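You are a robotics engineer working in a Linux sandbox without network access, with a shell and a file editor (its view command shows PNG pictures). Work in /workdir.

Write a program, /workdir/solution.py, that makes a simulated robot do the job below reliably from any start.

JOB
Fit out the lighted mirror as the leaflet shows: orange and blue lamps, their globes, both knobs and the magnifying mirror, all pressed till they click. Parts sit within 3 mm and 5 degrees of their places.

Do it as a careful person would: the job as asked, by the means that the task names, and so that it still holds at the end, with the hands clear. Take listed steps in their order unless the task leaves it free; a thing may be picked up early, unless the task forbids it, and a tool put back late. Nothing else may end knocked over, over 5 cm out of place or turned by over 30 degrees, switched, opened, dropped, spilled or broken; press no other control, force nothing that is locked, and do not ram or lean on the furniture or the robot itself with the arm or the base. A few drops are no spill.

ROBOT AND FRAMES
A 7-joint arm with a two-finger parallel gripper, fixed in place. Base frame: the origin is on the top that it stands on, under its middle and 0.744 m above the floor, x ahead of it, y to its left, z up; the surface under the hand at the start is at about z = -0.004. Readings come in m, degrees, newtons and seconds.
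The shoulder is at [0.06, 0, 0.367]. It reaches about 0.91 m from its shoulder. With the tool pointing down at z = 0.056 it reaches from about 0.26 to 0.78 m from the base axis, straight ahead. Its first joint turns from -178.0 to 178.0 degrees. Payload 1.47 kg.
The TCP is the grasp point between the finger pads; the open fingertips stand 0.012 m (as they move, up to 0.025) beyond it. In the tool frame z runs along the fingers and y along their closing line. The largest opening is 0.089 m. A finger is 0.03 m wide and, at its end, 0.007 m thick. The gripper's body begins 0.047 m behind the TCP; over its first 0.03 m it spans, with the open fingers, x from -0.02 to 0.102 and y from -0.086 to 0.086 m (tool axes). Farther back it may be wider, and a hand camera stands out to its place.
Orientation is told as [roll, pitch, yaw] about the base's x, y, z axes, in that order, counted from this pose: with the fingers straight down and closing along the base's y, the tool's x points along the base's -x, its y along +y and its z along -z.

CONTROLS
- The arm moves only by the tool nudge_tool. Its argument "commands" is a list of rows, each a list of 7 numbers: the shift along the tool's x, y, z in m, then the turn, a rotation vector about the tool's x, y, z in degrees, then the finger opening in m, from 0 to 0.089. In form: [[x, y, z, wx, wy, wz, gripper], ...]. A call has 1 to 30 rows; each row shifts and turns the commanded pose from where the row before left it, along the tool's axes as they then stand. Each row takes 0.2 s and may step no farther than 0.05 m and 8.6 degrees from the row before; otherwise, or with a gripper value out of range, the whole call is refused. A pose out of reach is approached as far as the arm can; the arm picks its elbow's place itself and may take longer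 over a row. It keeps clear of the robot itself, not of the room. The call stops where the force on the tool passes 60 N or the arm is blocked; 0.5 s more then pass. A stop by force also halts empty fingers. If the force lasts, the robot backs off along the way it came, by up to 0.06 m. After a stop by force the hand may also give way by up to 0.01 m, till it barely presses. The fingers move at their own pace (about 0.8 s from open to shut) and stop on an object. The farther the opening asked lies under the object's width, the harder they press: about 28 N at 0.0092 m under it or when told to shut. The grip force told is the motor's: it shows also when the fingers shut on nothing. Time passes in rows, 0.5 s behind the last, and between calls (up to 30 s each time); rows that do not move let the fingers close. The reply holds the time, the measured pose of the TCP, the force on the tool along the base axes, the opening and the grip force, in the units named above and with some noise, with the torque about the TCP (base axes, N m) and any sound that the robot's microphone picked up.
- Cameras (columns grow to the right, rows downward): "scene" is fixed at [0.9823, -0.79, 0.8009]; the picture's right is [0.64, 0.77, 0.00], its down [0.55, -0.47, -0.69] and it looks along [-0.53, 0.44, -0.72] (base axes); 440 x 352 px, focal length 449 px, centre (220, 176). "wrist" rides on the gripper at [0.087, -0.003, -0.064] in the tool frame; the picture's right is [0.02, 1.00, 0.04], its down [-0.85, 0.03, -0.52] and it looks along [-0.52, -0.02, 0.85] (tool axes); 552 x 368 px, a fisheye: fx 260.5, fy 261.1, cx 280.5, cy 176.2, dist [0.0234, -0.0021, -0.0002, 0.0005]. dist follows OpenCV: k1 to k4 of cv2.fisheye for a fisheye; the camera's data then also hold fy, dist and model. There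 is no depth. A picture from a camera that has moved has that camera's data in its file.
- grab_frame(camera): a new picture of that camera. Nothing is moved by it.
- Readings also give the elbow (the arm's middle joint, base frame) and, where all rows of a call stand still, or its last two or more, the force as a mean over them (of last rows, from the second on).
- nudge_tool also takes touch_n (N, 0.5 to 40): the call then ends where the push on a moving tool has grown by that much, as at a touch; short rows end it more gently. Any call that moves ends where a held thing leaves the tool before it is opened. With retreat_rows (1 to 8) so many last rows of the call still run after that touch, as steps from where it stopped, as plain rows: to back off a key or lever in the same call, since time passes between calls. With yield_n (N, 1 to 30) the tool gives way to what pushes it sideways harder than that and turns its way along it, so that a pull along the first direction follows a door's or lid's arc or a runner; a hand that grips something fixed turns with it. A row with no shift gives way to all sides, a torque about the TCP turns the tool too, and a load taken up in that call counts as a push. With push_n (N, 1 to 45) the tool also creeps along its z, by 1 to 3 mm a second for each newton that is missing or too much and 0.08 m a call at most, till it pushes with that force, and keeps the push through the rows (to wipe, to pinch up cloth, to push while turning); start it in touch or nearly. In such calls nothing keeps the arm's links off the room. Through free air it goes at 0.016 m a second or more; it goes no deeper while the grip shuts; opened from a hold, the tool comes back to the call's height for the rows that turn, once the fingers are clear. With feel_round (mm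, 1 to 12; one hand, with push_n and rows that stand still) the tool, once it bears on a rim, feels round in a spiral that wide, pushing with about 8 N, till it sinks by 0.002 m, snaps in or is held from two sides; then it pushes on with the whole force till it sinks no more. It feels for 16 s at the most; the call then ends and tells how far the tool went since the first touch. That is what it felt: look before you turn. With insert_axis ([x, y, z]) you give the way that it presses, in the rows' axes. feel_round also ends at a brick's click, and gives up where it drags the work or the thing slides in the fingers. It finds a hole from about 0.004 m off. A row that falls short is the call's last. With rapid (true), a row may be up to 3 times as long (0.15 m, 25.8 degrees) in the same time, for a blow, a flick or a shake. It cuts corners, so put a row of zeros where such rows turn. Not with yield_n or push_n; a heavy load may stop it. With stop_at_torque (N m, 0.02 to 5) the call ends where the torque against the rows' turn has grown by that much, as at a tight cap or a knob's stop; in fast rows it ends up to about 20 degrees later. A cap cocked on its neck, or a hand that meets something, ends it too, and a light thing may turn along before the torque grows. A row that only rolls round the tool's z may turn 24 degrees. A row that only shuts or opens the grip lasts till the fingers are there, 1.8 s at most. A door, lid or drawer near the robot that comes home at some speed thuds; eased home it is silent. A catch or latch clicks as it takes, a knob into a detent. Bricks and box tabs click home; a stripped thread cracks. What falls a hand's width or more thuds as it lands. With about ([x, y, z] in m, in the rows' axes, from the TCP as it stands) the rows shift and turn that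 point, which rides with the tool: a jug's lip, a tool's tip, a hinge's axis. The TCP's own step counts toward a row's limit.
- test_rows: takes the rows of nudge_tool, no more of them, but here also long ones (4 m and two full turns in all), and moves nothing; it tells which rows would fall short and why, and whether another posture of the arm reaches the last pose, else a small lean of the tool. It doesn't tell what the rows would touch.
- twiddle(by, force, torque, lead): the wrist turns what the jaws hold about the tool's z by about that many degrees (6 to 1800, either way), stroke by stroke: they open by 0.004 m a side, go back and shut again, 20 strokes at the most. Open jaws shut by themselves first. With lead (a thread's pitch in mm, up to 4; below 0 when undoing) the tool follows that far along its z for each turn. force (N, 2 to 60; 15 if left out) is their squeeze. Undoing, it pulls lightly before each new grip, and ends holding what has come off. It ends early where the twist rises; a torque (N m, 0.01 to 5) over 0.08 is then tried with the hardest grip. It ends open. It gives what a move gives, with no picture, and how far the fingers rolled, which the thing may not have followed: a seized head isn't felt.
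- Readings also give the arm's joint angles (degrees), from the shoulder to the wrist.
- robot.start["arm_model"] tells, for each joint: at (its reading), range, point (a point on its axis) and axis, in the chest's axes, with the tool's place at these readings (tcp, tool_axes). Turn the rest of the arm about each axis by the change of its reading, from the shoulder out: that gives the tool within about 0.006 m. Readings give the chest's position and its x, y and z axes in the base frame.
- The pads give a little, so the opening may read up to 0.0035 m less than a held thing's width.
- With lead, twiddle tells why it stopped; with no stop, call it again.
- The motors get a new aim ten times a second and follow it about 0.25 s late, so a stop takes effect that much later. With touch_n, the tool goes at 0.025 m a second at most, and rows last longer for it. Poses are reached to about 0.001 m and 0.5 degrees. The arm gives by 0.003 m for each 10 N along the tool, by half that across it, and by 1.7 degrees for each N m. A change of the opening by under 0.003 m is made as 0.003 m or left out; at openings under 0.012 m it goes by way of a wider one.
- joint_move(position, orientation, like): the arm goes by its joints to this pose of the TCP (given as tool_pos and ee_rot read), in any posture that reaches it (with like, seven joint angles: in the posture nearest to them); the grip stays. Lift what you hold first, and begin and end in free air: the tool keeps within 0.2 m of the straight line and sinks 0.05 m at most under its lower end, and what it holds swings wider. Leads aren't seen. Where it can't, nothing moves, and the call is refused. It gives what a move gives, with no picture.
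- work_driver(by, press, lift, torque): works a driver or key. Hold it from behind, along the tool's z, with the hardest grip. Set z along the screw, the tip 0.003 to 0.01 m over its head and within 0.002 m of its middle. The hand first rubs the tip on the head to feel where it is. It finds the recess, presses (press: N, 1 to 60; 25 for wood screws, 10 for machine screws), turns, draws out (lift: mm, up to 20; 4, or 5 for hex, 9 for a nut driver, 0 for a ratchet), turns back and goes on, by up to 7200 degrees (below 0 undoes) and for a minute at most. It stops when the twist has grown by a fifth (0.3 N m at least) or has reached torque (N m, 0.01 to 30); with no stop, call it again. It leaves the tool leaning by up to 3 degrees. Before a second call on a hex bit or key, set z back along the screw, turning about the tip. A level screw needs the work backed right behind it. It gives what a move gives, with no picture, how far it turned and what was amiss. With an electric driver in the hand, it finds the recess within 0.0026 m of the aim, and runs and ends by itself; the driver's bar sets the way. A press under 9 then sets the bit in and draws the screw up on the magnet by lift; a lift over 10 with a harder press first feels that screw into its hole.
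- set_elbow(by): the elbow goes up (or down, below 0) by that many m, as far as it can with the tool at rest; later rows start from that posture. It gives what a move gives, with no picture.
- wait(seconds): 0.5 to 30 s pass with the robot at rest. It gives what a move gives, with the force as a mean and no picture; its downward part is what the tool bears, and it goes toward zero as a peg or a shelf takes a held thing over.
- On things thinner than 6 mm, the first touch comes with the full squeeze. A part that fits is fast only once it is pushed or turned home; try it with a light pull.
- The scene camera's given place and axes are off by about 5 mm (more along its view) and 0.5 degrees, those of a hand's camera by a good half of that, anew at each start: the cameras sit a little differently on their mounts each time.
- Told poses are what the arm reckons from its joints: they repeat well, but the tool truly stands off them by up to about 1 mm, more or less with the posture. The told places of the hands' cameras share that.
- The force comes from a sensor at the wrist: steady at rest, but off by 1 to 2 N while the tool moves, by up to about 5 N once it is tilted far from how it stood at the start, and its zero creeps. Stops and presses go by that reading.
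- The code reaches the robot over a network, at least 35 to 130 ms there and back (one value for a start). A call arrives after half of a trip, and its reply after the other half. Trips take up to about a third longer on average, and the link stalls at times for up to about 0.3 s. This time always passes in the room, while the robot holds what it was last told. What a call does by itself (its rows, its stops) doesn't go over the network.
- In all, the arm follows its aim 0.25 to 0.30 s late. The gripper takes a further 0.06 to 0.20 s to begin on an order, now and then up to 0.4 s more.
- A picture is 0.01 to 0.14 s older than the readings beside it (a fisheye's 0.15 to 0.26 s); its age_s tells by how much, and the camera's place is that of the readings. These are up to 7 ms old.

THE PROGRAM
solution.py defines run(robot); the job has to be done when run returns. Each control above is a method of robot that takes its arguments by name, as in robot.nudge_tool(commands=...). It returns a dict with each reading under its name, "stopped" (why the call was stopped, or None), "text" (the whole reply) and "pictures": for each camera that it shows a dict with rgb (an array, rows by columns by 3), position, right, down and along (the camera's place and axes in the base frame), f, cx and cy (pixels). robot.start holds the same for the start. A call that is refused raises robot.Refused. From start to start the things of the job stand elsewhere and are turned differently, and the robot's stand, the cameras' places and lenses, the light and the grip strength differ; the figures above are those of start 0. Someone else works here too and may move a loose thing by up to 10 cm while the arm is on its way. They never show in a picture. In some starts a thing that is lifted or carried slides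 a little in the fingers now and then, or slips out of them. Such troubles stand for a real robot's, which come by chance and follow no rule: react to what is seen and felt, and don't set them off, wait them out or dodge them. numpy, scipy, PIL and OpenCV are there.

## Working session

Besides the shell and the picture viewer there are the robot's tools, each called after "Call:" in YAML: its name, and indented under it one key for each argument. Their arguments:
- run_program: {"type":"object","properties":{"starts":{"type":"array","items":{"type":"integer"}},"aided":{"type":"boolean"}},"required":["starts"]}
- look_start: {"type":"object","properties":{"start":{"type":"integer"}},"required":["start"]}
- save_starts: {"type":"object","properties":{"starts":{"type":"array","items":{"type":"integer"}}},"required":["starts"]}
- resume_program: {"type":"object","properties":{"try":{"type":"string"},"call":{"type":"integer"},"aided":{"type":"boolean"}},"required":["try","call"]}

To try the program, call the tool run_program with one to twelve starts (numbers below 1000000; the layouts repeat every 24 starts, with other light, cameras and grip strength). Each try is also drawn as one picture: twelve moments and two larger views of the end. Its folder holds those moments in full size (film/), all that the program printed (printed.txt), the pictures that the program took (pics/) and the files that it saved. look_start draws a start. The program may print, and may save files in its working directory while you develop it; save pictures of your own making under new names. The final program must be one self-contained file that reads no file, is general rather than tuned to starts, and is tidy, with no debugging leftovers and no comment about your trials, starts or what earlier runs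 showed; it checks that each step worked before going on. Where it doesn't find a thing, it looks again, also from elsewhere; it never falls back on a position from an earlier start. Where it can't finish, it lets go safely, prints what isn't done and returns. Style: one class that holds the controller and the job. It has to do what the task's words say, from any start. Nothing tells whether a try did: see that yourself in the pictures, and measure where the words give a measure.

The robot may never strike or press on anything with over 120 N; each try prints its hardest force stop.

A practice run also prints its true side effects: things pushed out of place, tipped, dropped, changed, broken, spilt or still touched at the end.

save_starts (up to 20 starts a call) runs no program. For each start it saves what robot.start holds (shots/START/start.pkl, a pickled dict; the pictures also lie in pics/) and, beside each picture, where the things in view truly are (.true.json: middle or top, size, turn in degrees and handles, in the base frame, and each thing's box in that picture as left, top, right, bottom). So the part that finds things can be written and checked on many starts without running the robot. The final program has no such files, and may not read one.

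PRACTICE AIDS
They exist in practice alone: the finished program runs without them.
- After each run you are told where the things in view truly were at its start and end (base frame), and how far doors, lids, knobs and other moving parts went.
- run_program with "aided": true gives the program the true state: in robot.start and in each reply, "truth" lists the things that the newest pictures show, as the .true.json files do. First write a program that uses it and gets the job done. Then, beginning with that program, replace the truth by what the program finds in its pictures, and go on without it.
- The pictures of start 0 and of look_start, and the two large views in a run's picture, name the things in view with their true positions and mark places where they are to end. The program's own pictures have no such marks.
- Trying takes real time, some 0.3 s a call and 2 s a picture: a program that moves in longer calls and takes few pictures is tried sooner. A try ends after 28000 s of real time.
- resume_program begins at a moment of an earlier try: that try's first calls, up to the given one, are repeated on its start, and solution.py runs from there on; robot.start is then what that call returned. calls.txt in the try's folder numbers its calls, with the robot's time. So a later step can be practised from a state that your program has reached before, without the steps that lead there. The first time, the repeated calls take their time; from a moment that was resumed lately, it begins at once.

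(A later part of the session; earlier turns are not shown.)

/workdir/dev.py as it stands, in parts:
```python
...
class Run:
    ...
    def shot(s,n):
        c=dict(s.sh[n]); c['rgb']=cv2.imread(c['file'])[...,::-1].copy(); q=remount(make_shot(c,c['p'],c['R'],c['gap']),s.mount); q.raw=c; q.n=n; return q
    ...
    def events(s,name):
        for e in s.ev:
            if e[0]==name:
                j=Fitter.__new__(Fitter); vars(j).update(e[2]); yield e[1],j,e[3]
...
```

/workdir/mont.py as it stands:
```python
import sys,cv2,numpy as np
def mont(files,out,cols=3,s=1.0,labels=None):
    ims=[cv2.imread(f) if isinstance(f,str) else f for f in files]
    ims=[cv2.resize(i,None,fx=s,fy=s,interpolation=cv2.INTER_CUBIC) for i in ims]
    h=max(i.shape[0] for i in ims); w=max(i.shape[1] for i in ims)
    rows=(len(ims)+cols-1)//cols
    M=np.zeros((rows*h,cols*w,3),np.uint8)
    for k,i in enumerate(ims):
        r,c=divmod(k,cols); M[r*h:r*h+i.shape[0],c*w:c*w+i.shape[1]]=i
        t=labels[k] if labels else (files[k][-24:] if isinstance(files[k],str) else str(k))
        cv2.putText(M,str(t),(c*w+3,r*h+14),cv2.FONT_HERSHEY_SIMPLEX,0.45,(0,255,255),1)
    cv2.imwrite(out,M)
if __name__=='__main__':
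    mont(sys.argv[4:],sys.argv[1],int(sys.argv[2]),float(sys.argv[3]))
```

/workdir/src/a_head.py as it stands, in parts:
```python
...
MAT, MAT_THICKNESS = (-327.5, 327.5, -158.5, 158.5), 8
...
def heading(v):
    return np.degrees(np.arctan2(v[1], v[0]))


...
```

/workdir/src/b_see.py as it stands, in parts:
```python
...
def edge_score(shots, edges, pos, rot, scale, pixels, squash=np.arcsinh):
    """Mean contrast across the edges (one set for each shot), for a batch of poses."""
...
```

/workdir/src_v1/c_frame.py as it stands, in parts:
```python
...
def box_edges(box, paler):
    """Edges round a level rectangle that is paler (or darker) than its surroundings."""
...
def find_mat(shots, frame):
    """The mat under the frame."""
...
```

```bash
cd /workdir && cat src/c_frame.py src/d_parts.py src/e_arm.py
```

```text
def edges_of(kind):
    return lambda eye: outline(SHAPES[kind], eye, BALL_AT if kind == "globe" else None)


def box_edges(box, paler):
    """Edges round a level rectangle that is paler (or darker) than its surroundings."""
    left, right, low, high = box
    rows = []
    for x, y in np.linspace((left, low), (right, high), 28)[2:-2]:
        rows += [(px, py, 0, nx, ny, 0, paler, paler, paler) for px, py, nx, ny in
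                 ((x, low, 0, -1), (x, high, 0, 1), (left, y, -1, 0), (right, y, 1, 0))]
    return np.array(rows)


def frame_edges(eye, done):
    """Visible edges of the mirror frame with the parts of the done steps on it."""
    rows = [*box_edges(BORDER, 0.3), *box_edges(GLASS, -0.3)]
    for seat in WARM + COOL + [DIMMER, TONE, SWIVEL]:
        tubes = SHAPES["socket" if seat in WARM + COOL else "pin"] + [
            (tube[0] + foot, tube[1] + foot, *tube[2:]) for kind, at, foot in done if at == seat
            for tube in SHAPES[kind]]
        rows += list(outline(tubes, eye - [*seat, 0]) + np.pad(seat, (0, 7)))
    return np.array(rows)


def match_frame(shot, height):
    """Rough position and axes of the frame: its white border is matched against a view from above."""
    step, reach = 4, 38
    grid = plane(np.array([*shot.pos[:2], height]), 0.6, step * MM)
    rgb, free = sample(shot, grid)
    pale = rgb.min(2)
    pale = np.where(free > 0, pale, np.median(pale[free > 0]))
    best = (-1,)
    for yaw in range(0, 360, 3):
        xy = (plane(0, reach * step, step) @ turn(UP, yaw))[..., :2]
        border, glass = within(xy, BORDER), within(xy, GLASS)
        sockets = norm(xy[:, :, None] - (WARM + COOL)).min(-1) < 14
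        template = cv2.GaussianBlur((1.0 * border - 0.8 * glass - 1.5 * sockets).astype("f4"), (0, 0), 1)
        _, score, _, (col, row) = cv2.minMaxLoc(cv2.matchTemplate(pale, template, cv2.TM_CCOEFF_NORMED))
        best = max(best, (score, yaw, row + reach, col + reach))
    return grid[best[2:]], turn(UP, best[1])


def find_mat(shots, frame):
    """The mat under the frame."""
    edges, best = box_edges(MAT, -0.3), (-1,)
    middles = plane(frame.pos - THICKNESS * frame.scale * MM * UP, 0.1, 0.007).reshape(-1, 3)
    for yaw in range(-25, 26):
        rot = turn(UP, yaw) @ frame.rot
        scores = edge_score(shots, [edges] * len(shots), middles, rot[None], frame.scale, 3, np.tanh)
        best = max(best, (scores.max(), scores.argmax(), yaw))
    pos, rot, _ = fit(shots, lambda eye: edges, middles[best[1]], turn(UP, best[2]) @ frame.rot, frame.scale,
                      motions([3 * EX, 3 * EY], [UP / 2]))
    return Record(pos=pos, rot=rot)


def calibrate(shots, frame, face_height):
    """Adjust the camera's mount and the frame's place and size together to the sockets seen in many shots."""
    seats = np.c_[WARM + COOL, np.full(8, 7)] * MM
    sightings = []
    for shot, seat in product(shots, seats):
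        foot = frame.pos + frame.rot @ level(seat) * frame.scale
        foot, _, score = fit([shot], edges_of("socket"), foot, np.eye(3), frame.scale,
                             motions([3 * EX, 3 * EY]), rounds=12)
        if score > 0.6 and sample(shot, plane(foot, 0.02, 0.01))[1].all():
            sightings.append((shot, seat, project(shot, foot + seat[2] * frame.scale * UP)))

    def misfit(x):
        rot = turn(UP, x[9]) @ frame.rot
        seen = [project(remount(shot, x), x[6:9] + rot @ seat * x[10]) - pixel for shot, seat, pixel in sightings]
        return np.r_[np.ravel(seen), x[:3] / 0.01, x[3:6] / 0.02, (x[8] - face_height) / MM * np.ones(16)]

    x = least_squares(misfit, np.r_[np.zeros(6), frame.pos[:2], face_height, 0, frame.scale],
                      loss="soft_l1", f_scale=0.5, x_scale="jac").x
    return x[:6], Record(pos=x[6:9], rot=turn(UP, x[9]) @ frame.rot, scale=x[10])


def raised_points(shots, floor):
    """Points on whatever stands above the floor height, from three shots taken side by side."""
    distance = shots[0].pos[2] - floor
    step = distance / 250
    grid = plane(np.array([*shots[0].pos[:2], floor]), 1.1 * distance, step)
    views = []
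    for shot in shots:
        rgb, free = sample(shot, grid)
        grey = np.log(rgb.sum(2))
        views.append((cv2.GaussianBlur(grey, (0, 0), 0.8) - cv2.GaussianBlur(grey, (0, 0), 4), free))

    def pool(image):
        return cv2.GaussianBlur(image, (0, 0), 3)

    first, free = views[0]
    heights = distance * (1 - 1 / np.linspace(0.8, 2.6, 130))
    power, costs = pool(first ** 2), np.zeros((len(heights), *first.shape), "f4")
    for (cost, height), (shot, view) in product(zip(costs, heights), zip(shots[1:], views[1:])):
        base = shots[0].pos - shot.pos
        shift = base[:2] * height / (shot.pos[2] - floor - height) / step
        moved, seen = (cv2.warpAffine(image, np.c_[np.eye(2), -shift[::-1]], first.shape) for image in view)
        cost += np.where(seen > 0.5, pool((first - moved) ** 2) / (power + pool(moved ** 2) + 1e-5), 0.3)
    height = heights[costs.argmin(0)]
    rival = np.where(abs(heights[:, None, None] - height) > distance / 12, costs, 9).min(0)
    sure = (costs.min(0) < 0.2) & (rival > 2 * costs.min(0)) & (abs(first) > 0.012) & (first ** 2 > power)
    sure &= (free > 0) & (height > distance / 25) & (height < heights[-1])
    points = (grid + (shots[0].pos - grid) * (height / (shots[0].pos[2] - floor))[..., None])[sure]
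    return points[cKDTree(points).query_ball_point(points, 8 * step, return_length=True) > 14]


def axes_along(axis):
    """Axes whose z is the given direction."""
    return turn(UP, heading(axis)) @ turn(EY, np.degrees(np.arccos(np.clip(axis[2], -1, 1))))


def mosaic(shots, grid):
    """Colours on a grid of points, each taken mostly from the shots that look straightest down on it."""
    total, weights = 0, 0
    for shot in shots:
        rgb, free = sample(shot, grid)
        weight = (free * unit(shot.pos - grid)[..., 2] ** 10 + 1e-9)[..., None]
        total, weights = total + rgb * weight, weights + weight
    return (total / weights).astype("f4")


def standing_out(rgb):
    """How small things differ from their surroundings in a mosaic, mostly in hue."""
    around = cv2.medianBlur((rgb * 0.95).astype("u1"), 35) / 0.95 + 0.5
    image = np.log(rgb / around)
    return image - 0.75 * image.mean(2, keepdims=True)


def likeness(image, material, inner, outer, step):
    """How much each place of the image looks like a ring or disc of the material."""
    radius = norm(plane(0, outer + 4, step))
    window = (radius <= outer + 4).astype("f4")
    spot = cv2.GaussianBlur(((radius >= inner) & (radius <= outer)).astype("f4"), (0, 0), 1.2 / step)
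    spot = (spot - spot.sum() / window.sum()) * window
    tint = unit(TINTS[material] - 0.75 * np.mean(TINTS[material], keepdims=True))
    variance = (cv2.filter2D(image ** 2, -1, window) - cv2.filter2D(image, -1, window) ** 2 / window.sum()).sum(2)
    return cv2.filter2D(image @ tint, -1, spot) / norm(spot.ravel()) / np.sqrt(variance + 4e-4 * window.sum())


def fit_part(shots, kind, middle, axis, scale, shifts, turns=()):
    """The part that best fits the shots near a first guess, searched by these shifts and turns."""
    half = SIZES[kind][0] / 2 * scale * MM
    pos, rot, score = fit(shots, edges_of(kind), middle - half * axis, axes_along(axis), scale,
                          motions(shifts, turns), half)
    return Record(kind=kind, middle=pos + half * rot[:, 2], axis=rot[:, 2], score=score)


def best_shots(shots, point, count):
    """The nearest shots that show a point freely."""
    free = [shot for shot in shots if sample(shot, plane(point, 0.015, 0.015))[1].all()]
    return sorted(free, key=lambda shot: norm(shot.pos - point))[:count]


def part_at(shots, kind, spot, along, scale, ground):
    """The best fit of a thing whose spot shows at a point: it stands or lies flat, unless it clearly leans."""
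    length, radius = np.multiply(SIZES[kind], scale * MM)

    def resting(middle, axis):
        return level(middle) + (ground(middle, 3) + (length / 2 if axis[2] else radius)) * UP

    jitter, trials, flats = plane(0, 3 * MM, 1.5 * MM).reshape(-1, 3), [], []
    for axis in [UP] + [turn(UP, yaw) @ EX for yaw in range(0, 360, 20) if kind != "magnifier"]:
        middle, rot = resting(spot + (length / 2 - along * scale * MM) * axis, axis), axes_along(axis)
        pos = middle - length / 2 * axis
        edges = [edges_of(kind)((shot.pos - pos) @ rot / (scale * MM)) for shot in shots[:2]]
        scores = edge_score(shots, edges, pos + jitter, rot[None], scale, 2)
        trials.append((scores.max(), middle + jitter[scores.argmax()], axis))
    for _, middle, axis in trials[:1] + sorted(trials[1:], key=lambda trial: -trial[0]):
        if len(flats) < 3 or len(flats) == 3 and axis @ flats[1].axis < -0.7:
            flats.append(fit_part(shots, kind, middle, axis, scale, [3 * EX, 3 * EY], [] if axis[2] else [12 * UP]))
    odds = -0.1 if "lamp" in kind else 0.05
    flat = max(flats, key=lambda part: part.score + odds * part.axis[2])
    free = fit_part(shots, kind, flat.middle, flat.axis, scale, np.diag([2, 2, 4]), 15 * axes_along(flat.axis).T[:2])
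    differs = norm(free.axis - flat.axis) > 0.17 or norm(free.middle - flat.middle) > 5 * MM
    possible = surface(free, scale)[:, 2].min() > ground(spot, -20) - 5 * MM
    return free if differs and possible and free.score > flat.score + 0.06 else flat


def core(part, scale):
    """A few points down the middle of a part."""
    length, radius = SIZES[part.kind]
    return part.middle + np.linspace(-1, 1, 5)[:, None] * max(0, length / 2 - 0.6 * radius) * scale * MM * part.axis


def overlap(part, other, scale):
    """Whether two things would take up the same room."""
    apart = norm(core(part, scale)[:, None] - core(other, scale)).min()
    return apart < 0.6 * (SIZES[part.kind][1] + SIZES[other.kind][1]) * MM


def find_parts(shots, grid, allowed, scale, ground, fixtures):
    """The things that lie on the allowed places of a grid of ground points, surest first."""
    rgb, step = mosaic(shots, grid + 7 * MM * UP), norm(grid[1, 0, :2] - grid[0, 0, :2])
    image, hues = standing_out(rgb), -np.diff(np.log(cv2.GaussianBlur(rgb, (0, 0), 2)))
    fits, parts = [], []
    for kind, material, inner, outer, along, least, good in SPOTS:
        like = likeness(image, material, inner, outer, step / MM / scale)
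        hue_fits = (inner > 0) | ((hues > HUES[material][0]) & (hues < HUES[material][1])).all(2)
        peaks = np.argwhere((like == ndimage.maximum_filter(like, 9)) & (like > least) & allowed & hue_fits)
        duds = 0
        for peak in sorted(map(tuple, peaks), key=lambda peak: -like[peak]):
            explained = any(part.score > 0.75 and norm(level(core(part, scale) - grid[peak])).min()
                            < 0.8 * SIZES[part.kind][1] * MM for part in fits)
            views = [] if explained or duds > 7 else best_shots(shots, grid[peak], 4)
            if len(views) > 1:
                part = part_at(views, kind, grid[peak], along, scale, ground)
                if part.score > good and not any(overlap(part, fixture, scale) for fixture in fixtures):
                    fits.append(part)
                else:
                    duds += 1
    for part in sorted(fits, key=lambda part: -part.score):
        if not any(overlap(part, other, scale) for other in parts):
            parts.append(part)
    return parts


def arm_model(start):
    """The arm's joints in the base frame, with limits that keep off the stops and off a straight elbow."""
    model, axes, origin = start["arm_model"], np.array(start["chest axes"]), np.array(start["chest position"])
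    low, high = np.transpose(model["range"]) + [[6], [-6]]
    low[3] = 35
    return Record(at=np.array(model["at"]), points=model["point"] @ axes + origin, axes=unit(model["axis"] @ axes),
                  tcp=model["tcp"] @ axes + origin, rot=(model["tool_axes"] @ axes).T, low=low, high=high)


def forward(arm, joints):
    """TCP, tool axes, and the joints' points and axes, for rows of joint angles."""
    rot, shift, points, axes = np.tile(np.eye(3), (len(joints), 1, 1)), 0, [], []
    for point, axis, angles in zip(arm.points, arm.axes, (joints - arm.at).T):
        points.append(rot @ point + shift)
        axes.append(rot @ axis)
        rot = rot @ turn(axis, angles[:, None])
        shift = points[-1] - rot @ point
    return rot @ arm.tcp + shift, rot @ arm.rot, np.stack(points, 1), np.stack(axes, 1)


def inverse(arm, pos, rot, joints):
    """Joint angles near the given ones for a batch of poses, and whether each pose is reached."""
    for _ in range(30):
        tcp, tool_rot, points, axes = forward(arm, joints)
        error = np.c_[pos - tcp, 0.3 * Rotation.from_matrix(rot @ tool_rot.transpose(0, 2, 1)).as_rotvec()]
        motion = np.concatenate([np.cross(axes, tcp[:, None] - points), 0.3 * axes], 2)
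        ease = np.where((joints > arm.low) & (joints < arm.high), [1, 1, 0.2, 1, 1, 1, 1], 0.01)[..., None]
        normal = motion.transpose(0, 2, 1) @ (ease * motion) + 2e-4 * np.eye(6)
        step = np.degrees(ease * motion @ np.linalg.solve(normal, error[..., None]))[..., 0]
        joints = (joints + step / np.maximum(1, abs(step).max(1, keepdims=True) / 20)).clip(arm.low, arm.high)
    return joints, norm(error) < MM


def postures(arm, pos, rot):
    """Elbow-up joint angles for a batch of poses, and whether each pose is reached."""
    seeds = np.tile([0.0, 10, 0, 120, 0, 50, 0], (len(pos), 1))
    seeds[:, 0] = heading((pos - arm.points[0]).T)
    seeds[:, 6] = (seeds[:, 0] - heading(rot[:, :, 1].T) + 90) % 360 - 180
    joints, reached = inverse(arm, pos, rot, seeds)
    seeds[:, 6] = -170 * np.sign(seeds[:, 6])
    others, also = inverse(arm, pos, rot, seeds)
    return np.where(reached[:, None], joints, others), reached | also


@lru_cache(maxsize=None)
def cylinder(length, radius):
    rings = [(s, radius) for s in np.linspace(-length / 2, length / 2, int(length / 6) + 2)]
    return np.array([(r * np.cos(angle), r * np.sin(angle), s)
                     for s, r in rings + [(-length / 2, radius / 2), (length / 2, radius / 2)]
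                     for angle in np.linspace(0, 2 * np.pi, int(r) + 5, endpoint=False)])


def surface(part, scale):
    """Points on the cylinder round a part."""
    return part.middle + cylinder(*SIZES[part.kind]) @ axes_along(part.axis).T * scale * MM


def hand_distance(pose, obstacles):
    """The least distance of the hand from obstacles, which are rows of point and radius."""
    middles, halves = hand_boxes(pose.gap)
    local = (obstacles[:, :3] - pose.pos) @ pose.rot
    near = (abs(local - [0.03, 0, -0.075]) < [0.125, 0.12, 0.135]).all(1)
    apart = np.maximum.reduce([abs(local[near, i, None] - middles[:, i]) - halves[:, i] for i in range(3)])
    apart[:, 4:] -= 2 * MM
    return (apart - obstacles[near, 3:]).min(initial=0.02)


def grasps(part, scale, ground):
    """Poses of the hand that pinch a part, each with a cost and with how the part then sits in the hand."""
    length, radius = np.multiply(SIZES[part.kind], scale * MM)
    spots, depths = GRIPS[part.kind.split()[-1]]
    aside = axes_along(part.axis)[:, 1]
    if abs(part.axis[2]) > 0.9:
        lines = [(turn(part.axis, angle) @ aside, 2 * radius, 0) for angle in range(0, 180, 15)]
        spots = spots[:1]
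    else:
        lines = [(turn(part.axis, angle) @ aside, 2 * radius, abs(angle) / 15) for angle in (0, -12, 12, -25, 25)]
    holds = [(line, width, spot * scale * MM - length / 2, cost + 0.3 * rank)
             for (line, width, cost), (rank, spot) in product(lines, enumerate(spots))]
    if abs(part.axis[2]) < 0.6:
        holds.append((part.axis, length, 0, 1.5))
    for (line, width, along, cost), side, pitch, depth, margin in product(
            holds, (1, -1), (0, 15, -15, -25, 30, 42, 50, 55), depths, (6, 3)):
        down = unit(line[2] * line - UP)
        rot = np.c_[np.cross(side * line, down), side * line, down] @ turn(EY, pitch)
        point, gap = part.middle + along * part.axis, width + 2 * margin * MM
        room = (point[2] - ground - 0.6 * MM - (gap / 2 + 7 * MM) * abs(line[2])) / -down[2]
        reach, slope = min(depth * MM, room), abs(np.sin(np.radians(pitch))) + 1e-9
        if reach > 2 * MM:
            edge = min(30 * MM, reach / slope) / 2
            pinch = np.array([np.sign(pitch) * (edge - 15 * MM), 0,
                              fingertip(width) - (reach - slope * edge) / np.cos(np.radians(pitch))])
            held = Record(kind=part.kind, middle=pinch - along * part.axis @ rot, axis=part.axis @ rot, width=width)
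            yield Record(pos=point - rot @ pinch, rot=rot, gap=gap, held=held,
                         cost=cost + (pitch / 50) ** 2 + 2 * (1 - reach / MM / depths[0]) + (margin < 6))


def placings(held, middle, axis):
    """Poses of the hand that bring a held part to a place."""
    for angle in range(0, 360, 15):
        rot = turn(axis, angle) @ axes_along(axis) @ axes_along(held.axis).T
        if rot[2, 2] < -0.35:
            yield Record(pos=middle - rot @ held.middle, rot=rot, gap=held.width + 8 * MM, cost=5 * abs(rot[2, 1]))


def in_room(held, pos, rot):
    """Where a held part is when the hand has this pose."""
    return Record(kind=held.kind, middle=pos + rot @ held.middle, axis=rot @ held.axis, score=1)
```

```bash
cd /workdir; cat hook.py mk.sh ed.py resume.py; ls runs | tail -30
```

```text
# ======== development logging (not part of the final program)
import pickle as _pk, time as _time, traceback as _tb, copy as _copy
np.set_printoptions(precision=1,suppress=True,linewidth=200)
_LOG=open('log.txt','w'); _T0=_time.time(); _SH=[]; _EV=[]; _N=[0]; _D=[0]
def LOG(*a): print('%4d %4d'%(_N[0],_time.time()-_T0),' '*_D[0],*a,file=_LOG,flush=True)
def _fmt(x):
    if isinstance(x,Record):
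        if hasattr(x,'kind'): return '%s@%s ax%s s%.2f l%.2f'%(x.kind,(x.middle*1e3).round(1),(x.axis*100).round().astype(int),getattr(x,'score',0),getattr(x,'like',0))
        if hasattr(x,'rgb'): return 'shot%d'%x.n
        if hasattr(x,'cost'): return 'pose%s yaw%d pitch%d roll%d gap%d cost%.1f room%.1f'%((x.pos*1e3).round(1),heading(x.rot[:,1])-90,np.degrees(np.arcsin(x.rot[2,0])),np.degrees(np.arcsin(x.rot[2,1])),x.gap*1e3,x.cost,x.room*1e3)
        return 'rec'
    if isinstance(x,np.ndarray): return str(x*1e3) if x.shape==(3,) else 'arr'
    if isinstance(x,(list,tuple)): return '['+', '.join(map(_fmt,x[:3 if len(x)<4 else 1]))+('..%d]'%len(x) if len(x)>3 else ']')
    return '%.4g'%x if isinstance(x,float) else str(x)[:60]
class _Spy:
    def __init__(s,r): s.r=r; s.start=r.start; s.Refused=r.Refused
    def __getattr__(s,n):
        def f(**k):
            try: o=getattr(s.r,n)(**k)
            except s.Refused as e: LOG('REFUSED',n,str(e)[:200],np.array(k.get('like',0))); raise
            _N[0]+=1
            if n=='grab_frame': s.last=o
            elif n!='wait' or o.get('heard'):
                extra=[l[:160] for l in o['text'].split('\n') if not l.startswith(('clock','tool_pos','ee_rot','ft_force','torque','finger_','joint angles','elbow','joints allow','chest','mean')) and 'as much as was asked' not in l]
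                dq=np.array(o['joint angles'])-k.get('like',o['joint angles'])
                LOG('.',n[:5],np.array(o['tool_pos'])*1e3,'F',np.array(o['ft_force']),'g%.1f'%(o['finger_gap']*1e3),np.array(o['joint angles']).astype(int) if n=='joint_move' else '','DQ%d'%abs(dq).max() if abs(dq).max()>15 else '','STOP' if o['stopped'] else '',*extra)
            return o
        return f
def _wrap(name):
    f=getattr(Fitter,name)
    def g(self,*a,**k):
        LOG('>',name,*map(_fmt,a)); _D[0]+=1
        if name in ('pick','fit_next','fasten','set_in','lay_down','scan','press'):
            _EV.append((name,_N[0],_copy.deepcopy({n:v for n,v in vars(self).items() if n!='robot'}),[[getattr(s,"n",s) for s in x] if isinstance(x,list) else x for x in a]))
        try: r=f(self,*a,**k)
        except Exception as e: _D[0]-=1; LOG('!',name,e); raise
        _D[0]-=1
        if name=='scan':
            for p in r: LOG('  ',_fmt(p))
        elif name=='look_in_hand' and hasattr(self,'seen'): LOG('< inhand',self.held.kind,(self.seen[0]-self.held.middle)*1e3,np.degrees(np.cross(self.held.axis,self.seen[1])),'%.2f'%self.seen[2])
        elif name=='survey': LOG('< frame',self.frame.pos*1e3,'%.1f %.3f'%(heading(self.frame.rot[:,0]),self.frame.scale),self.mount*1e3)
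        elif r is not None: LOG('<',name,_fmt(r))
        return r
    setattr(Fitter,name,g)
for _n in 'survey look_at approach scan locate pick take lay_down hover_over set_in find_catch fasten feel_top press recover fit_next check_frame map_room'.split():
    if hasattr(Fitter,_n): _wrap(_n)
_shoot=Fitter.shoot
def _sh(self):
    s=_shoot(self); s.n=_N[0]; o=self.robot.last
    c={k:v for k,v in o['pictures']['wrist'].items() if k!='rgb'}; c.update(p=self.pos,R=self.rot,gap=round(self.gap,3),n=s.n,truth=o.get('truth')); _SH.append(c); LOG('shot',s.n); return s
Fitter.shoot=_sh
_fit=fit
def fit(shots,ef,pos,rot,scale,spread,*a,**k):
    r=_fit(shots,ef,pos,rot,scale,spread,*a,**k); st=_tb.extract_stack(limit=3)
    if st[1].name=='fit_frame' or st[0].name=='pick': LOG('fit',st[1].name,(r[0]-pos)*1e3,'%.1fdeg'%np.degrees(Rotation.from_matrix(r[1]@rot.T).magnitude()),'s%.2f'%r[2])
    return r
def run(robot):
    try: Fitter(_Spy(robot)).run()
    except Exception: print(_tb.format_exc()[-900:])
    finally: _pk.dump((_SH,_EV),open('log.pkl','wb')); print('calls',_N[0],'secs',int(_time.time()-_T0))
#!/bin/bash
# mk.sh [extra python appended]  -> dev build with logging
cd /workdir; cat src/*.py hook.py > solution.py; echo "$1" >> solution.py; python3 -m py_compile solution.py
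def sub(f,a,b):
    f='/workdir/src/'+dict(a='a_head',b='b_see',c='c_frame',d='d_parts',e='e_arm',f='f_job')[f]+'.py' if len(f)==1 else f
    s=open(f).read(); assert s.count(a)==1,(f,a,s.count(a)); open(f,'w').write(s.replace(a,b))
"""resume.py RUN CALL [extra.py] : dev build that starts from the logged state at the first pick/insert event >= CALL"""
import sys,pickle,base64,zlib,subprocess
SH,EV=pickle.load(open(f'runs/{sys.argv[1]}/log.pkl','rb'))
e=next(e for e in EV if e[1]>=int(sys.argv[2]) and e[0] in('fit_next','pick','fasten')); print('event',e[0],'call',e[1])
code="_ST=%r\ndef _sv(self):\n    import base64,zlib; vars(self).update(_pk.loads(zlib.decompress(base64.b64decode(_ST)))); self.note(self.robot.start); _N[0]=%d; STEPS[:]=[s for s in STEPS if s not in self.done]\nFitter.survey=_sv\n"%(base64.b64encode(zlib.compress(pickle.dumps(e[2]))),e[1])
subprocess.run(['./mk.sh']); open('solution.py','a').write(code+(open(sys.argv[3]).read() if len(sys.argv)>3 else ''))
011_start0
012_start0
013_start0
014_start0
015_start0
016_start0
017_start0
018_start0
019_start0
020_start0
021_start0
022_start0
022_start1
022_start12
022_start22
023_start0
024_start0
025_start0
026_start1
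026_start12
026_start15
026_start22
027_start13
027_start18
027_start3
027_start9
028_start13
028_start18
028_start3
028_start9
```

View /workdir/start0/pics/000_scene.png

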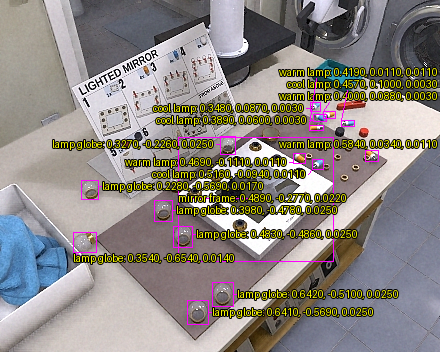

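```bash
cd /workdir && cat t18.py dev.py ins.py pk.py inv.py; ls runs/028_start18 runs/028_start18/film | head -40; nproc; free -g
```

```text
from dev import *
ims=[]
for n in sys.argv[1:]:
    r=Run(n); ev=list(r.events('scan')); ims.append(mapview(r,ev[1][1],.0018,ev[0][0]+1))
cv2.imwrite('v/a.png',np.vstack([np.hstack(ims[i:i+2]) for i in range(0,len(ims),2)]))
import glob,pickle,time,sys
for _f in sorted(glob.glob('/workdir/src/*.py')): exec(compile(open(_f).read(),_f,'exec'))
from mont import mont
np.set_printoptions(precision=2,suppress=True,linewidth=190)
ST=(0,1,3,5,8,9,12,13,15,18,22,23)
def load(f,err=None):
    c=pickle.load(open(f,'rb')); s=make_shot(c,c['p'],c['R'],c.get('gap',.089)); s.raw=c
    return s if err is None else remount(s,err)
def truth(st): return pickle.load(open(f'runs/008_start{st}/start.pkl','rb'))['truth']
def draw(sh,ef,pos,rot,scale,half=.03,n=240,mid=None,marks=True):
    E=ef((sh.pos-pos)@rot/(scale*MM)); P=pos+E[:,:3]*scale*MM@rot.T
    C=(P.max(0)+P.min(0))/2 if mid is None else mid
    z=unit(C-sh.pos); x=unit(np.cross(sh.axes[:,1],z)); y=np.cross(z,x); g=np.linspace(-half,half,n); A,B=np.meshgrid(g,g)
    im=cv2.remap(sh.raw['rgb'][...,::-1].copy(),project(sh,C+A[...,None]*x+B[...,None]*y).astype('f4'),None,cv2.INTER_CUBIC)
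    D=P-sh.pos; D=D*(norm(C-sh.pos)/(D@z))[:,None]
    if marks:
        for a,b in zip(D@x,D@y): cv2.circle(im,(int(round((a/half+1)*(n-1)/2)),int(round((b/half+1)*(n-1)/2))),1,(0,255,0),-1)
    return im
class Run:
    def __init__(s,name):
        s.dir=glob.glob(f'/workdir/runs/{name}*')[0] if '_' not in name else f'/workdir/runs/{name}'
        SH,s.ev=pickle.load(open(s.dir+'/log.pkl','rb')); fs=sorted(glob.glob(s.dir+'/pics/*_wrist.png'),key=lambda f:int(f.split('/')[-1].split('_')[0]))[1:]
        s.sh={c['n']:dict(c,file=f) for c,f in zip(SH,fs)}; s.mount=s.ev[-1][2]['mount'] if s.ev else np.zeros(6)
    def shot(s,n):
        c=dict(s.sh[n]); c['rgb']=cv2.imread(c['file'])[...,::-1].copy(); q=remount(make_shot(c,c['p'],c['R'],c['gap']),s.mount); q.raw=c; q.n=n; return q
    def after(s,n): return s.shot(min(k for k in s.sh if k>n))
    def events(s,name):
        for e in s.ev:
            if e[0]==name:
                j=Fitter.__new__(Fitter); vars(j).update(e[2]); yield e[1],j,e[3]
COL={'orange lamp':(0,128,255),'blue lamp':(255,0,0),'black knob':(0,0,0),'globe':(0,255,0),'red knob':(0,0,255),'magnifier':(255,0,255)}
def mapview(r,j,step=.002,upto=135):
    S=[r.shot(k) for k in list(r.sh)[::2] if k<upto]; F=j.frame
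    g=level(F.pos)+(plane(0,.58,step)[:,int(.33/step):int(1.0/step)]@F.rot.T).transpose(1,0,2)[::-1]
    im=(mosaic(S,g)*.85).astype('u1')[...,::-1].copy(); px=lambda p:tuple((((p-g[0,0])@F.rot)[:2]*[1,-1]/step).astype(int).tolist())
    for p in j.cloud: cv2.circle(im,px(p),1+int(p[2]>.06),cv2.applyColorMap(np.uint8([[np.clip(p[2]/.3*255,0,255)]]),cv2.COLORMAP_JET)[0,0].tolist(),-1)
    if j.mat: cv2.polylines(im,[np.array([px(j.mat.pos+j.mat.rot@[MAT[a],MAT[b],0]*MM*F.scale) for a,b in ((0,2),(0,3),(1,3),(1,2))])],True,(0,255,255))
    for p in j.parts: cv2.circle(im,px(p.middle),int(.02/step),COL[p.kind]); cv2.line(im,px(p.middle+p.axis*.02),px(p.middle+p.axis*.035),COL[p.kind])
    return im
def crops(r,shots,c,k=4,half=.032,n=130):
    c=np.array(c)*MM; S=best_shots([r.shot(i) for i in shots],c,k); ims=[draw(s,edges_of('globe'),c,np.eye(3),1,half,n,c,False) for s in S]
    return ims+[np.zeros((n,n,3),'u1')]*(k-len(ims))
"""ins.py RUN.. : one line per set_in: pecks, end offset, true in-hand error at the foot, frame error"""
from dev import *
import re
NM={'orange lamp':'warm lamp','blue lamp':'cool lamp','globe':'lamp globe','red knob':'tone knob','black knob':'dimmer knob','magnifier':'magnifying mirror'}
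for n in sys.argv[1:]:
    r=Run(n); L=open(r.dir+'/log.txt').read().split('\n'); print(n); idx=[i for i,l in enumerate(L) if '> set_in' in l]; last=None
    for (k,j,a),i in zip(r.events('set_in'),idx):
        step=a[0]; e=next(m for m in range(i+1,len(L)) if re.search('[<!] set_in',L[m])); seg=L[i:e+1]
        ks=[q for q in r.sh if k<q<int(L[e].split()[0])]
        if not ks: print(k,step[0],L[e][10:].strip()); continue
        c=r.sh[ks[0]]; p=in_room(j.held,c['p'],c['R']); home=j.standing(*step).middle-c['R']@j.held.middle
        P=[np.array(re.search(r'\[([^\]]*)\]',l)[1].split(),float)-home*1e3 for l in seg if 'STOP' in l]
        T=[t for t in c['truth'] or [] if t['name']==NM[step[0]] and norm(np.array(t['centre'])-p.middle)<.02]
        x=unit(level(c['R'][:,0]-c['R'][:,2]*c['R'][2,0]/c['R'][2,2])); A=np.c_[x,np.cross(UP,x),UP]
        tr='true%s tilt%d'%(((T[0]['centre']-p.middle)@A*1e3).round(1),T[0]['tilt']) if T else ''
        print(k,step[0][:5],'p%d r%d'%tuple(np.degrees(np.arcsin(c['R'][2,:2]))),tr,'n%d'%len(P),'z',*['%.1f'%q[2] for q in P[:4]],'end',(P[-1]@A).round(1) if P else '','FAIL' if '!' in L[e] else '','snap' if any('snap' in l for l in seg) else '')
from dev import *
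import re
for arg in sys.argv[1:]:
    n,k0=arg.split(':'); r=Run(n); L=open(r.dir+'/log.txt').read().split('\n'); idx=[i for i,l in enumerate(L) if '> set_in' in l]
    for (k,j,a),i in zip(r.events('set_in'),idx):
        if k!=int(k0): continue
        step=a[0]; e=next(m for m in range(i+1,len(L)) if re.search('[<!] set_in',L[m])); c=r.sh[min(q for q in r.sh if q>k)]; home=j.standing(*step).middle-c['R']@j.held.middle
        x=unit(level(c['R'][:,0]-c['R'][:,2]*c['R'][2,0]/c['R'][2,2])); A=np.c_[x,np.cross(UP,x),UP]
        F=[t for t in c['truth'] if 'frame' in t['name']][0]
        print(arg,step[1],'held',j.held.middle*1e3,'frame err',(F['centre']-j.frame.pos)@A*1e3)
        print('; '.join('%.1f %.1f %.1f'%tuple((np.array(re.search(r'\[([^\]]*)\]',l)[1].split(),float)-home*1e3)@A) for l in L[i:e] if 'STOP' in l)[:330])
"""inv.py RUN.. : inventory after the survey, as logged"""
from dev import *
for n in sys.argv[1:]:
    r=Run(n); e=[e for e in r.ev if e[2]['parts']][0]; P=e[2]['parts']
    print(n,' | '.join(k[:3]+' '+' '.join('%d'%(100*p.score) for p in P if p.kind==k) for k in COL))
runs/028_start18:
calls.txt
film
film.png
log.pkl
log.txt
pics
printed.txt
solution.py

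runs/028_start18/film:
00_0s.png
01_48s.png
02_126s.png
03_196s.png
04_346s.png
05_536s.png
06_817s.png
07_1007s.png
08_1243s.png
09_1529s.png
10_2087s.png
11_2442s.png
2
               total        used        free      shared  buff/cache   available
Mem:               3           0           3           0           0           3
Swap:              0           0           0
```

```bash
cd /workdir && python3 t18.py 028_start9 028_start3 028_start13 028_start18
```

```text
(no output)
```

View /workdir/v/a.png

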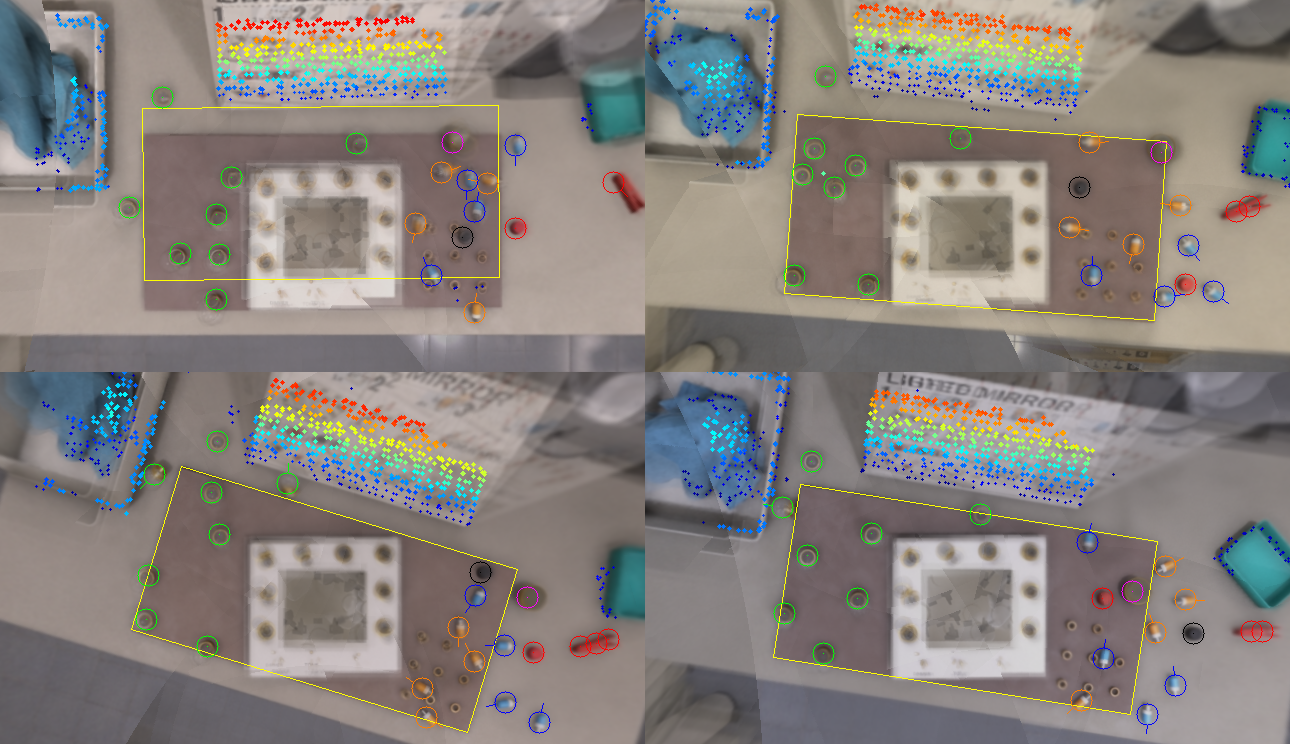

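```bash
cd /workdir && cat > t30.py <<'EOF'
from dev import *
for n in sys.argv[1:]:
    r=Run(n); k,j,a=next(r.events('scan')); S=[r.shot(i) for i in a[0][::3]]
    t=time.time(); m=find_mat(S,j.frame); F=j.frame
    sc=edge_score(S,[box_edges(MAT,-.3)]*len(S),m.pos[None],m.rot[None],F.scale,1.5,lambda c:np.tanh(c).clip(0)**2)
    print(n,len(S),'new',(m.pos-F.pos)@m.rot*1e3,'%.1f'%heading((F.rot.T@m.rot)[:,0]),'old-new',(j.mat.pos-m.pos)@F.rot*1e3,sc,'%.1fs'%(time.time()-t))
EOF
python3 t30.py 028_start9 028_start3 028_start13 028_start18 026_start1 026_start12 026_start15 026_start22; grep -n "Trouble" runs/028_start18/printed.txt; grep -n "^ *[0-9]* *[0-9]* *!" runs/028_start18/log.txt
```

```text
028_start9 15 new [ -0.83  20.   -24.22] -0.1 old-new [-0.64 50.31  0.  ] [0.78] 15.0s
028_start3 15 new [ 14.45  26.6  -25.26] -4.2 old-new [-0.72  1.15  0.  ] [0.8] 14.0s
028_start13 15 new [  0.8    8.55 -23.98] -17.0 old-new [0.87 0.09 0.  ] [0.67] 14.0s
028_start18 15 new [ -4.3    6.83 -24.63] -8.9 old-new [-0.07  1.32  0.  ] [0.67] 14.0s
026_start1 10 new [-11.96  14.66 -25.55] 3.2 old-new [0.14 0.62 0.  ] [0.78] 9.3s
026_start12 10 new [ 22.62   8.79 -25.32] 12.1 old-new [-0.77  1.28  0.  ] [0.83] 9.0s
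026_start15 10 new [ 10.97  14.56 -24.51] 0.5 old-new [ 0.66 -0.43  0.  ] [0.65] 9.2s
026_start22 10 new [-26.52   6.83 -24.52] 0.8 old-new [ 1.26 -0.06  0.  ] [0.83] 9.1s
1:Trouble with the orange lamp: no clear pose is in reach.
2:Trouble with the globe: there is no room for the fingers.
3:Trouble with the globe: there is no room for the fingers.
4:Trouble with the red knob: no red knob is to be found.
401: 269  529       ! approach no clear pose is in reach
402: 269  529      ! hover_over no clear pose is in reach
403: 269  529     ! set_in no clear pose is in reach
404: 269  529    ! find_catch no clear pose is in reach
405: 269  529   ! fasten no clear pose is in reach
412: 270  533     ! approach no clear pose is in reach
413: 270  533    ! lay_down no clear pose is in reach
419: 271  536     ! approach no clear pose is in reach
420: 271  536    ! lay_down no clear pose is in reach
426: 272  540     ! approach no clear pose is in reach
427: 272  540    ! lay_down no clear pose is in reach
1593: 939 2012   ! pick there is no room for the fingers
1902:1109 2372   ! pick there is no room for the fingers
2383:1457 3004    ! locate no red knob is to be found
2384:1457 3004   ! pick no red knob is to be found
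```

```bash
cd /workdir && sed -n 375,450p runs/028_start18/log.txt | cut -c1-190
```

```text
 258  509    > approach [pose[458.6  46.1  22.8] yaw-153 pitch40 roll12 gap26 cost3.2 room4.2]
 259  511     . joint [460.9  29.7  97.2] F [ 0.  -0.1  0.2] g26.0 [ -1  14   4 147 -10  13 -41]  
 260  512     . joint [459.6  38.2  84.7] F [ 0.4 -0.6  0.5] g26.0 [-11  21   6 157 -23 -22 -26]  
 261  513     . joint [458.5  46.5  72.7] F [ 0.8 -0.6  0.6] g26.0 [ -8  43   8 159  -7 -64 -29]  
 261  513    < approach pose[458.6  46.1  22.8] yaw-153 pitch40 roll12 gap26 cost3.2 room4.2
 263  515    shot 263
 263  515    fit fit_part [ 0.2  1.2 -0.2] 0.0deg s0.78
 263  515    fit fit_part [0.4 0.3 0. ] 0.0deg s0.75
 263  515    > take [458.9  46.4  22.8] arr orange lamp@[-6.1  0.  29.7] ax[-74   0 -67] s0.00 l0.00
 264  518     . nudge [458.8  46.4  29.1] F [ 0.7 -0.5  0.8] g26.0   
 265  520     . nudge [458.8  46.7  22.6] F [ 0.6 -0.4  0.7] g26.0   
 266  521     . nudge [458.9  46.7  22.7] F [ 0.8 -0.5  1. ] g13.6   
 267  523     . nudge [458.4  46.5  35.1] F [ 0.8 -0.5  1. ] g13.6   
 268  524     . nudge [458.5  46.1  73.2] F [ 0.8 -0.5  1. ] g13.6   
 268  524    < take True
 268  524   < pick True
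 268  524   > fasten [[orange lamp, [106, 91.5], 0]]
 268  524    > find_catch [[orange lamp, [106, 91.5], 0]]
 268  524     > set_in [orange lamp, [106, 91.5], 0]
 268  524      > hover_over [orange lamp, [106, 91.5], 0]
 268  524       > approach [pose[ 369.  -176.9   56.5] yaw-90 pitch-48 roll0 gap22 cost1.6 room4.7..8]
 269  527        . joint [532.9 -55.5 118.8] F [ 0.5 -0.4  0.2] g13.6 [-29  28   2 133 -83 -23  24]  
 269  528        REFUSED joint_move it found no way there; nothing moved [-24.5  11.1   8.5 150.  -26.8  22.9 -67.2]
 269  528        REFUSED joint_move it found no way there; nothing moved [-22.   11.8   1.5 147.8 -66.   10.8 -25.7]
 269  529        REFUSED joint_move it found no way there; nothing moved [-14.4  15.2   2.3 140.5 -54.1  27.4   5.7]
 269  529        REFUSED joint_move it found no way there; nothing moved [-23.1  11.6   1.2 148.4 -68.1   9.1 -31.6]
 269  529       ! approach no clear pose is in reach
 269  529      ! hover_over no clear pose is in reach
 269  529     ! set_in no clear pose is in reach
 269  529    ! find_catch no clear pose is in reach
 269  529   ! fasten no clear pose is in reach
 269  529   > recover [orange lamp, [106, 91.5], 0]
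 270  530    . nudge [532.3 -55.9 128.5] F [ 0.6 -0.7  0.5] g13.6   
 270  530    > lay_down [orange lamp, [106, 91.5], 0]
 270  531     > approach [pose[ 406.2 -123.7   31.3] yaw0 pitch41 roll0 gap22 cost1.3 room8.2, pose[ 406.2 -123.7   31.3] yaw0 pitch41 roll0 gap22 cost1.3 room8.2]
 270  532      REFUSED joint_move it found no way there; nothing moved [-10.5  15.7  -2.7 142.  -70.   11.6  94.9]
 270  533      REFUSED joint_move it found no way there; nothing moved [-10.5  15.7  -2.7 142.  -70.   11.6  94.9]
 270  533     ! approach no clear pose is in reach
 270  533    ! lay_down no clear pose is in reach
 271  534    . nudge [532.2 -55.5 138.2] F [ 0.3 -0.5  0.4] g13.6   
 271  534    > lay_down [orange lamp, [106, 91.5], 0]
 271  534     > approach [pose[ 406.2 -123.7   31.3] yaw0 pitch41 roll0 gap22 cost7.3 room8.2, pose[ 406.2 -123.7   31.3] yaw0 pitch41 roll0 gap22 cost7.3 room8.2]
 271  536      REFUSED joint_move it found no way there; nothing moved [ -9.7  14.5  -3.3 142.3 -77.4  11.6 102.8]
 271  536      REFUSED joint_move it found no way there; nothing moved [ -9.7  14.5  -3.3 142.3 -77.4  11.6 102.8]
 271  536     ! approach no clear pose is in reach
 271  536    ! lay_down no clear pose is in reach
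 272  537    . nudge [532.4 -54.9 148.1] F [ 0.7 -0.6  0.5] g13.6   
 272  537    > lay_down [orange lamp, [106, 91.5], 0]
 272  538     > approach [pose[ 406.2 -123.7   31.3] yaw0 pitch41 roll0 gap22 cost13.3 room8.2, pose[ 406.2 -123.7   31.3] yaw0 pitch41 roll0 gap22 cost13.3 room8.2]
 272  539      REFUSED joint_move it found no way there; nothing moved [ -8.5  13.2  -4.4 142.6 -84.5  11.7 110.3]
 272  540      REFUSED joint_move it found no way there; nothing moved [ -8.5  13.2  -4.4 142.6 -84.5  11.7 110.3]
 272  540     ! approach no clear pose is in reach
 272  540    ! lay_down no clear pose is in reach
 272  540   > check_frame
 272  540    > look_at [ 474.2 -294.    22.7] 0.28 []
 272  540     > approach [pose[ 440.6 -346.3  215.2] yaw59 pitch-18 roll0 gap89 cost5.5 room20.0..155]
 272  540      REFUSED joint_move it found no way there; nothing moved [-18.8   9.3  -5.2 140.1 -96.5   7.3  94.6]
 272  541      REFUSED joint_move it found no way there; nothing moved [-17.9  10.2  -3.5 139.  -90.4  12.2  80.6]
 272  541      REFUSED joint_move it found no way there; nothing moved [ -16.9    9.4   -8.7  138.8 -108.3    1.8  106.8]
 273  543      . joint [ 523.4 -116.9  170.5] F [0.2 0.1 0.6] g13.6 [ -21   11    0  136 -105    3   41]  
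 274  545      . joint [ 515.5 -179.   193.5] F [-0.3  0.6  0.6] g13.6 [-21   9   4 135 -56  27 -16]  
 275  548      . joint [ 507.8 -241.1  215.3] F [-0.5  0.8  0.5] g13.6 [-21  17   0 115 -22  52 -67]  
 275  548     < approach pose[ 507.9 -241.8  215.2] yaw-120 pitch-18 roll0 gap89 cost5.6 room20.0
 277  550     shot 277
 277  550    < look_at [shot277]
 277  550    fit fit_frame [ 0.  -0.3  0. ] 0.0deg s0.97
 277  550   > fasten [[orange lamp, [106, 91.5], 0]]
 277  550    > find_catch [[orange lamp, [106, 91.5], 0]]
 277  550     > set_in [orange lamp, [106, 91.5], 0]
 277  550      > hover_over [orange lamp, [106, 91.5], 0]
 277  550       > approach [pose[ 362.2 -228.5   56.5] yaw75 pitch-48 roll0 gap22 cost2.2 room3.4..8]
 278  553        . joint [ 434.5 -234.5  161.6] F [0.2 0.1 0.7] g13.6 [-35  24   0 111   8  65 -19]  
 279  555        . joint [ 362.4 -228.   106.2] F [ 1.  -0.2  1.2] g13.6 [-56  31   0 121  36  68  22]  
 279  555       < approach pose[ 362.2 -228.5   56.5] yaw75 pitch-48 roll0 gap22 cost2.2 room3.4
 281  557       shot 281
 281  558       fit fit_frame [-0.   0.8  0. ] 0.1deg s0.91
```

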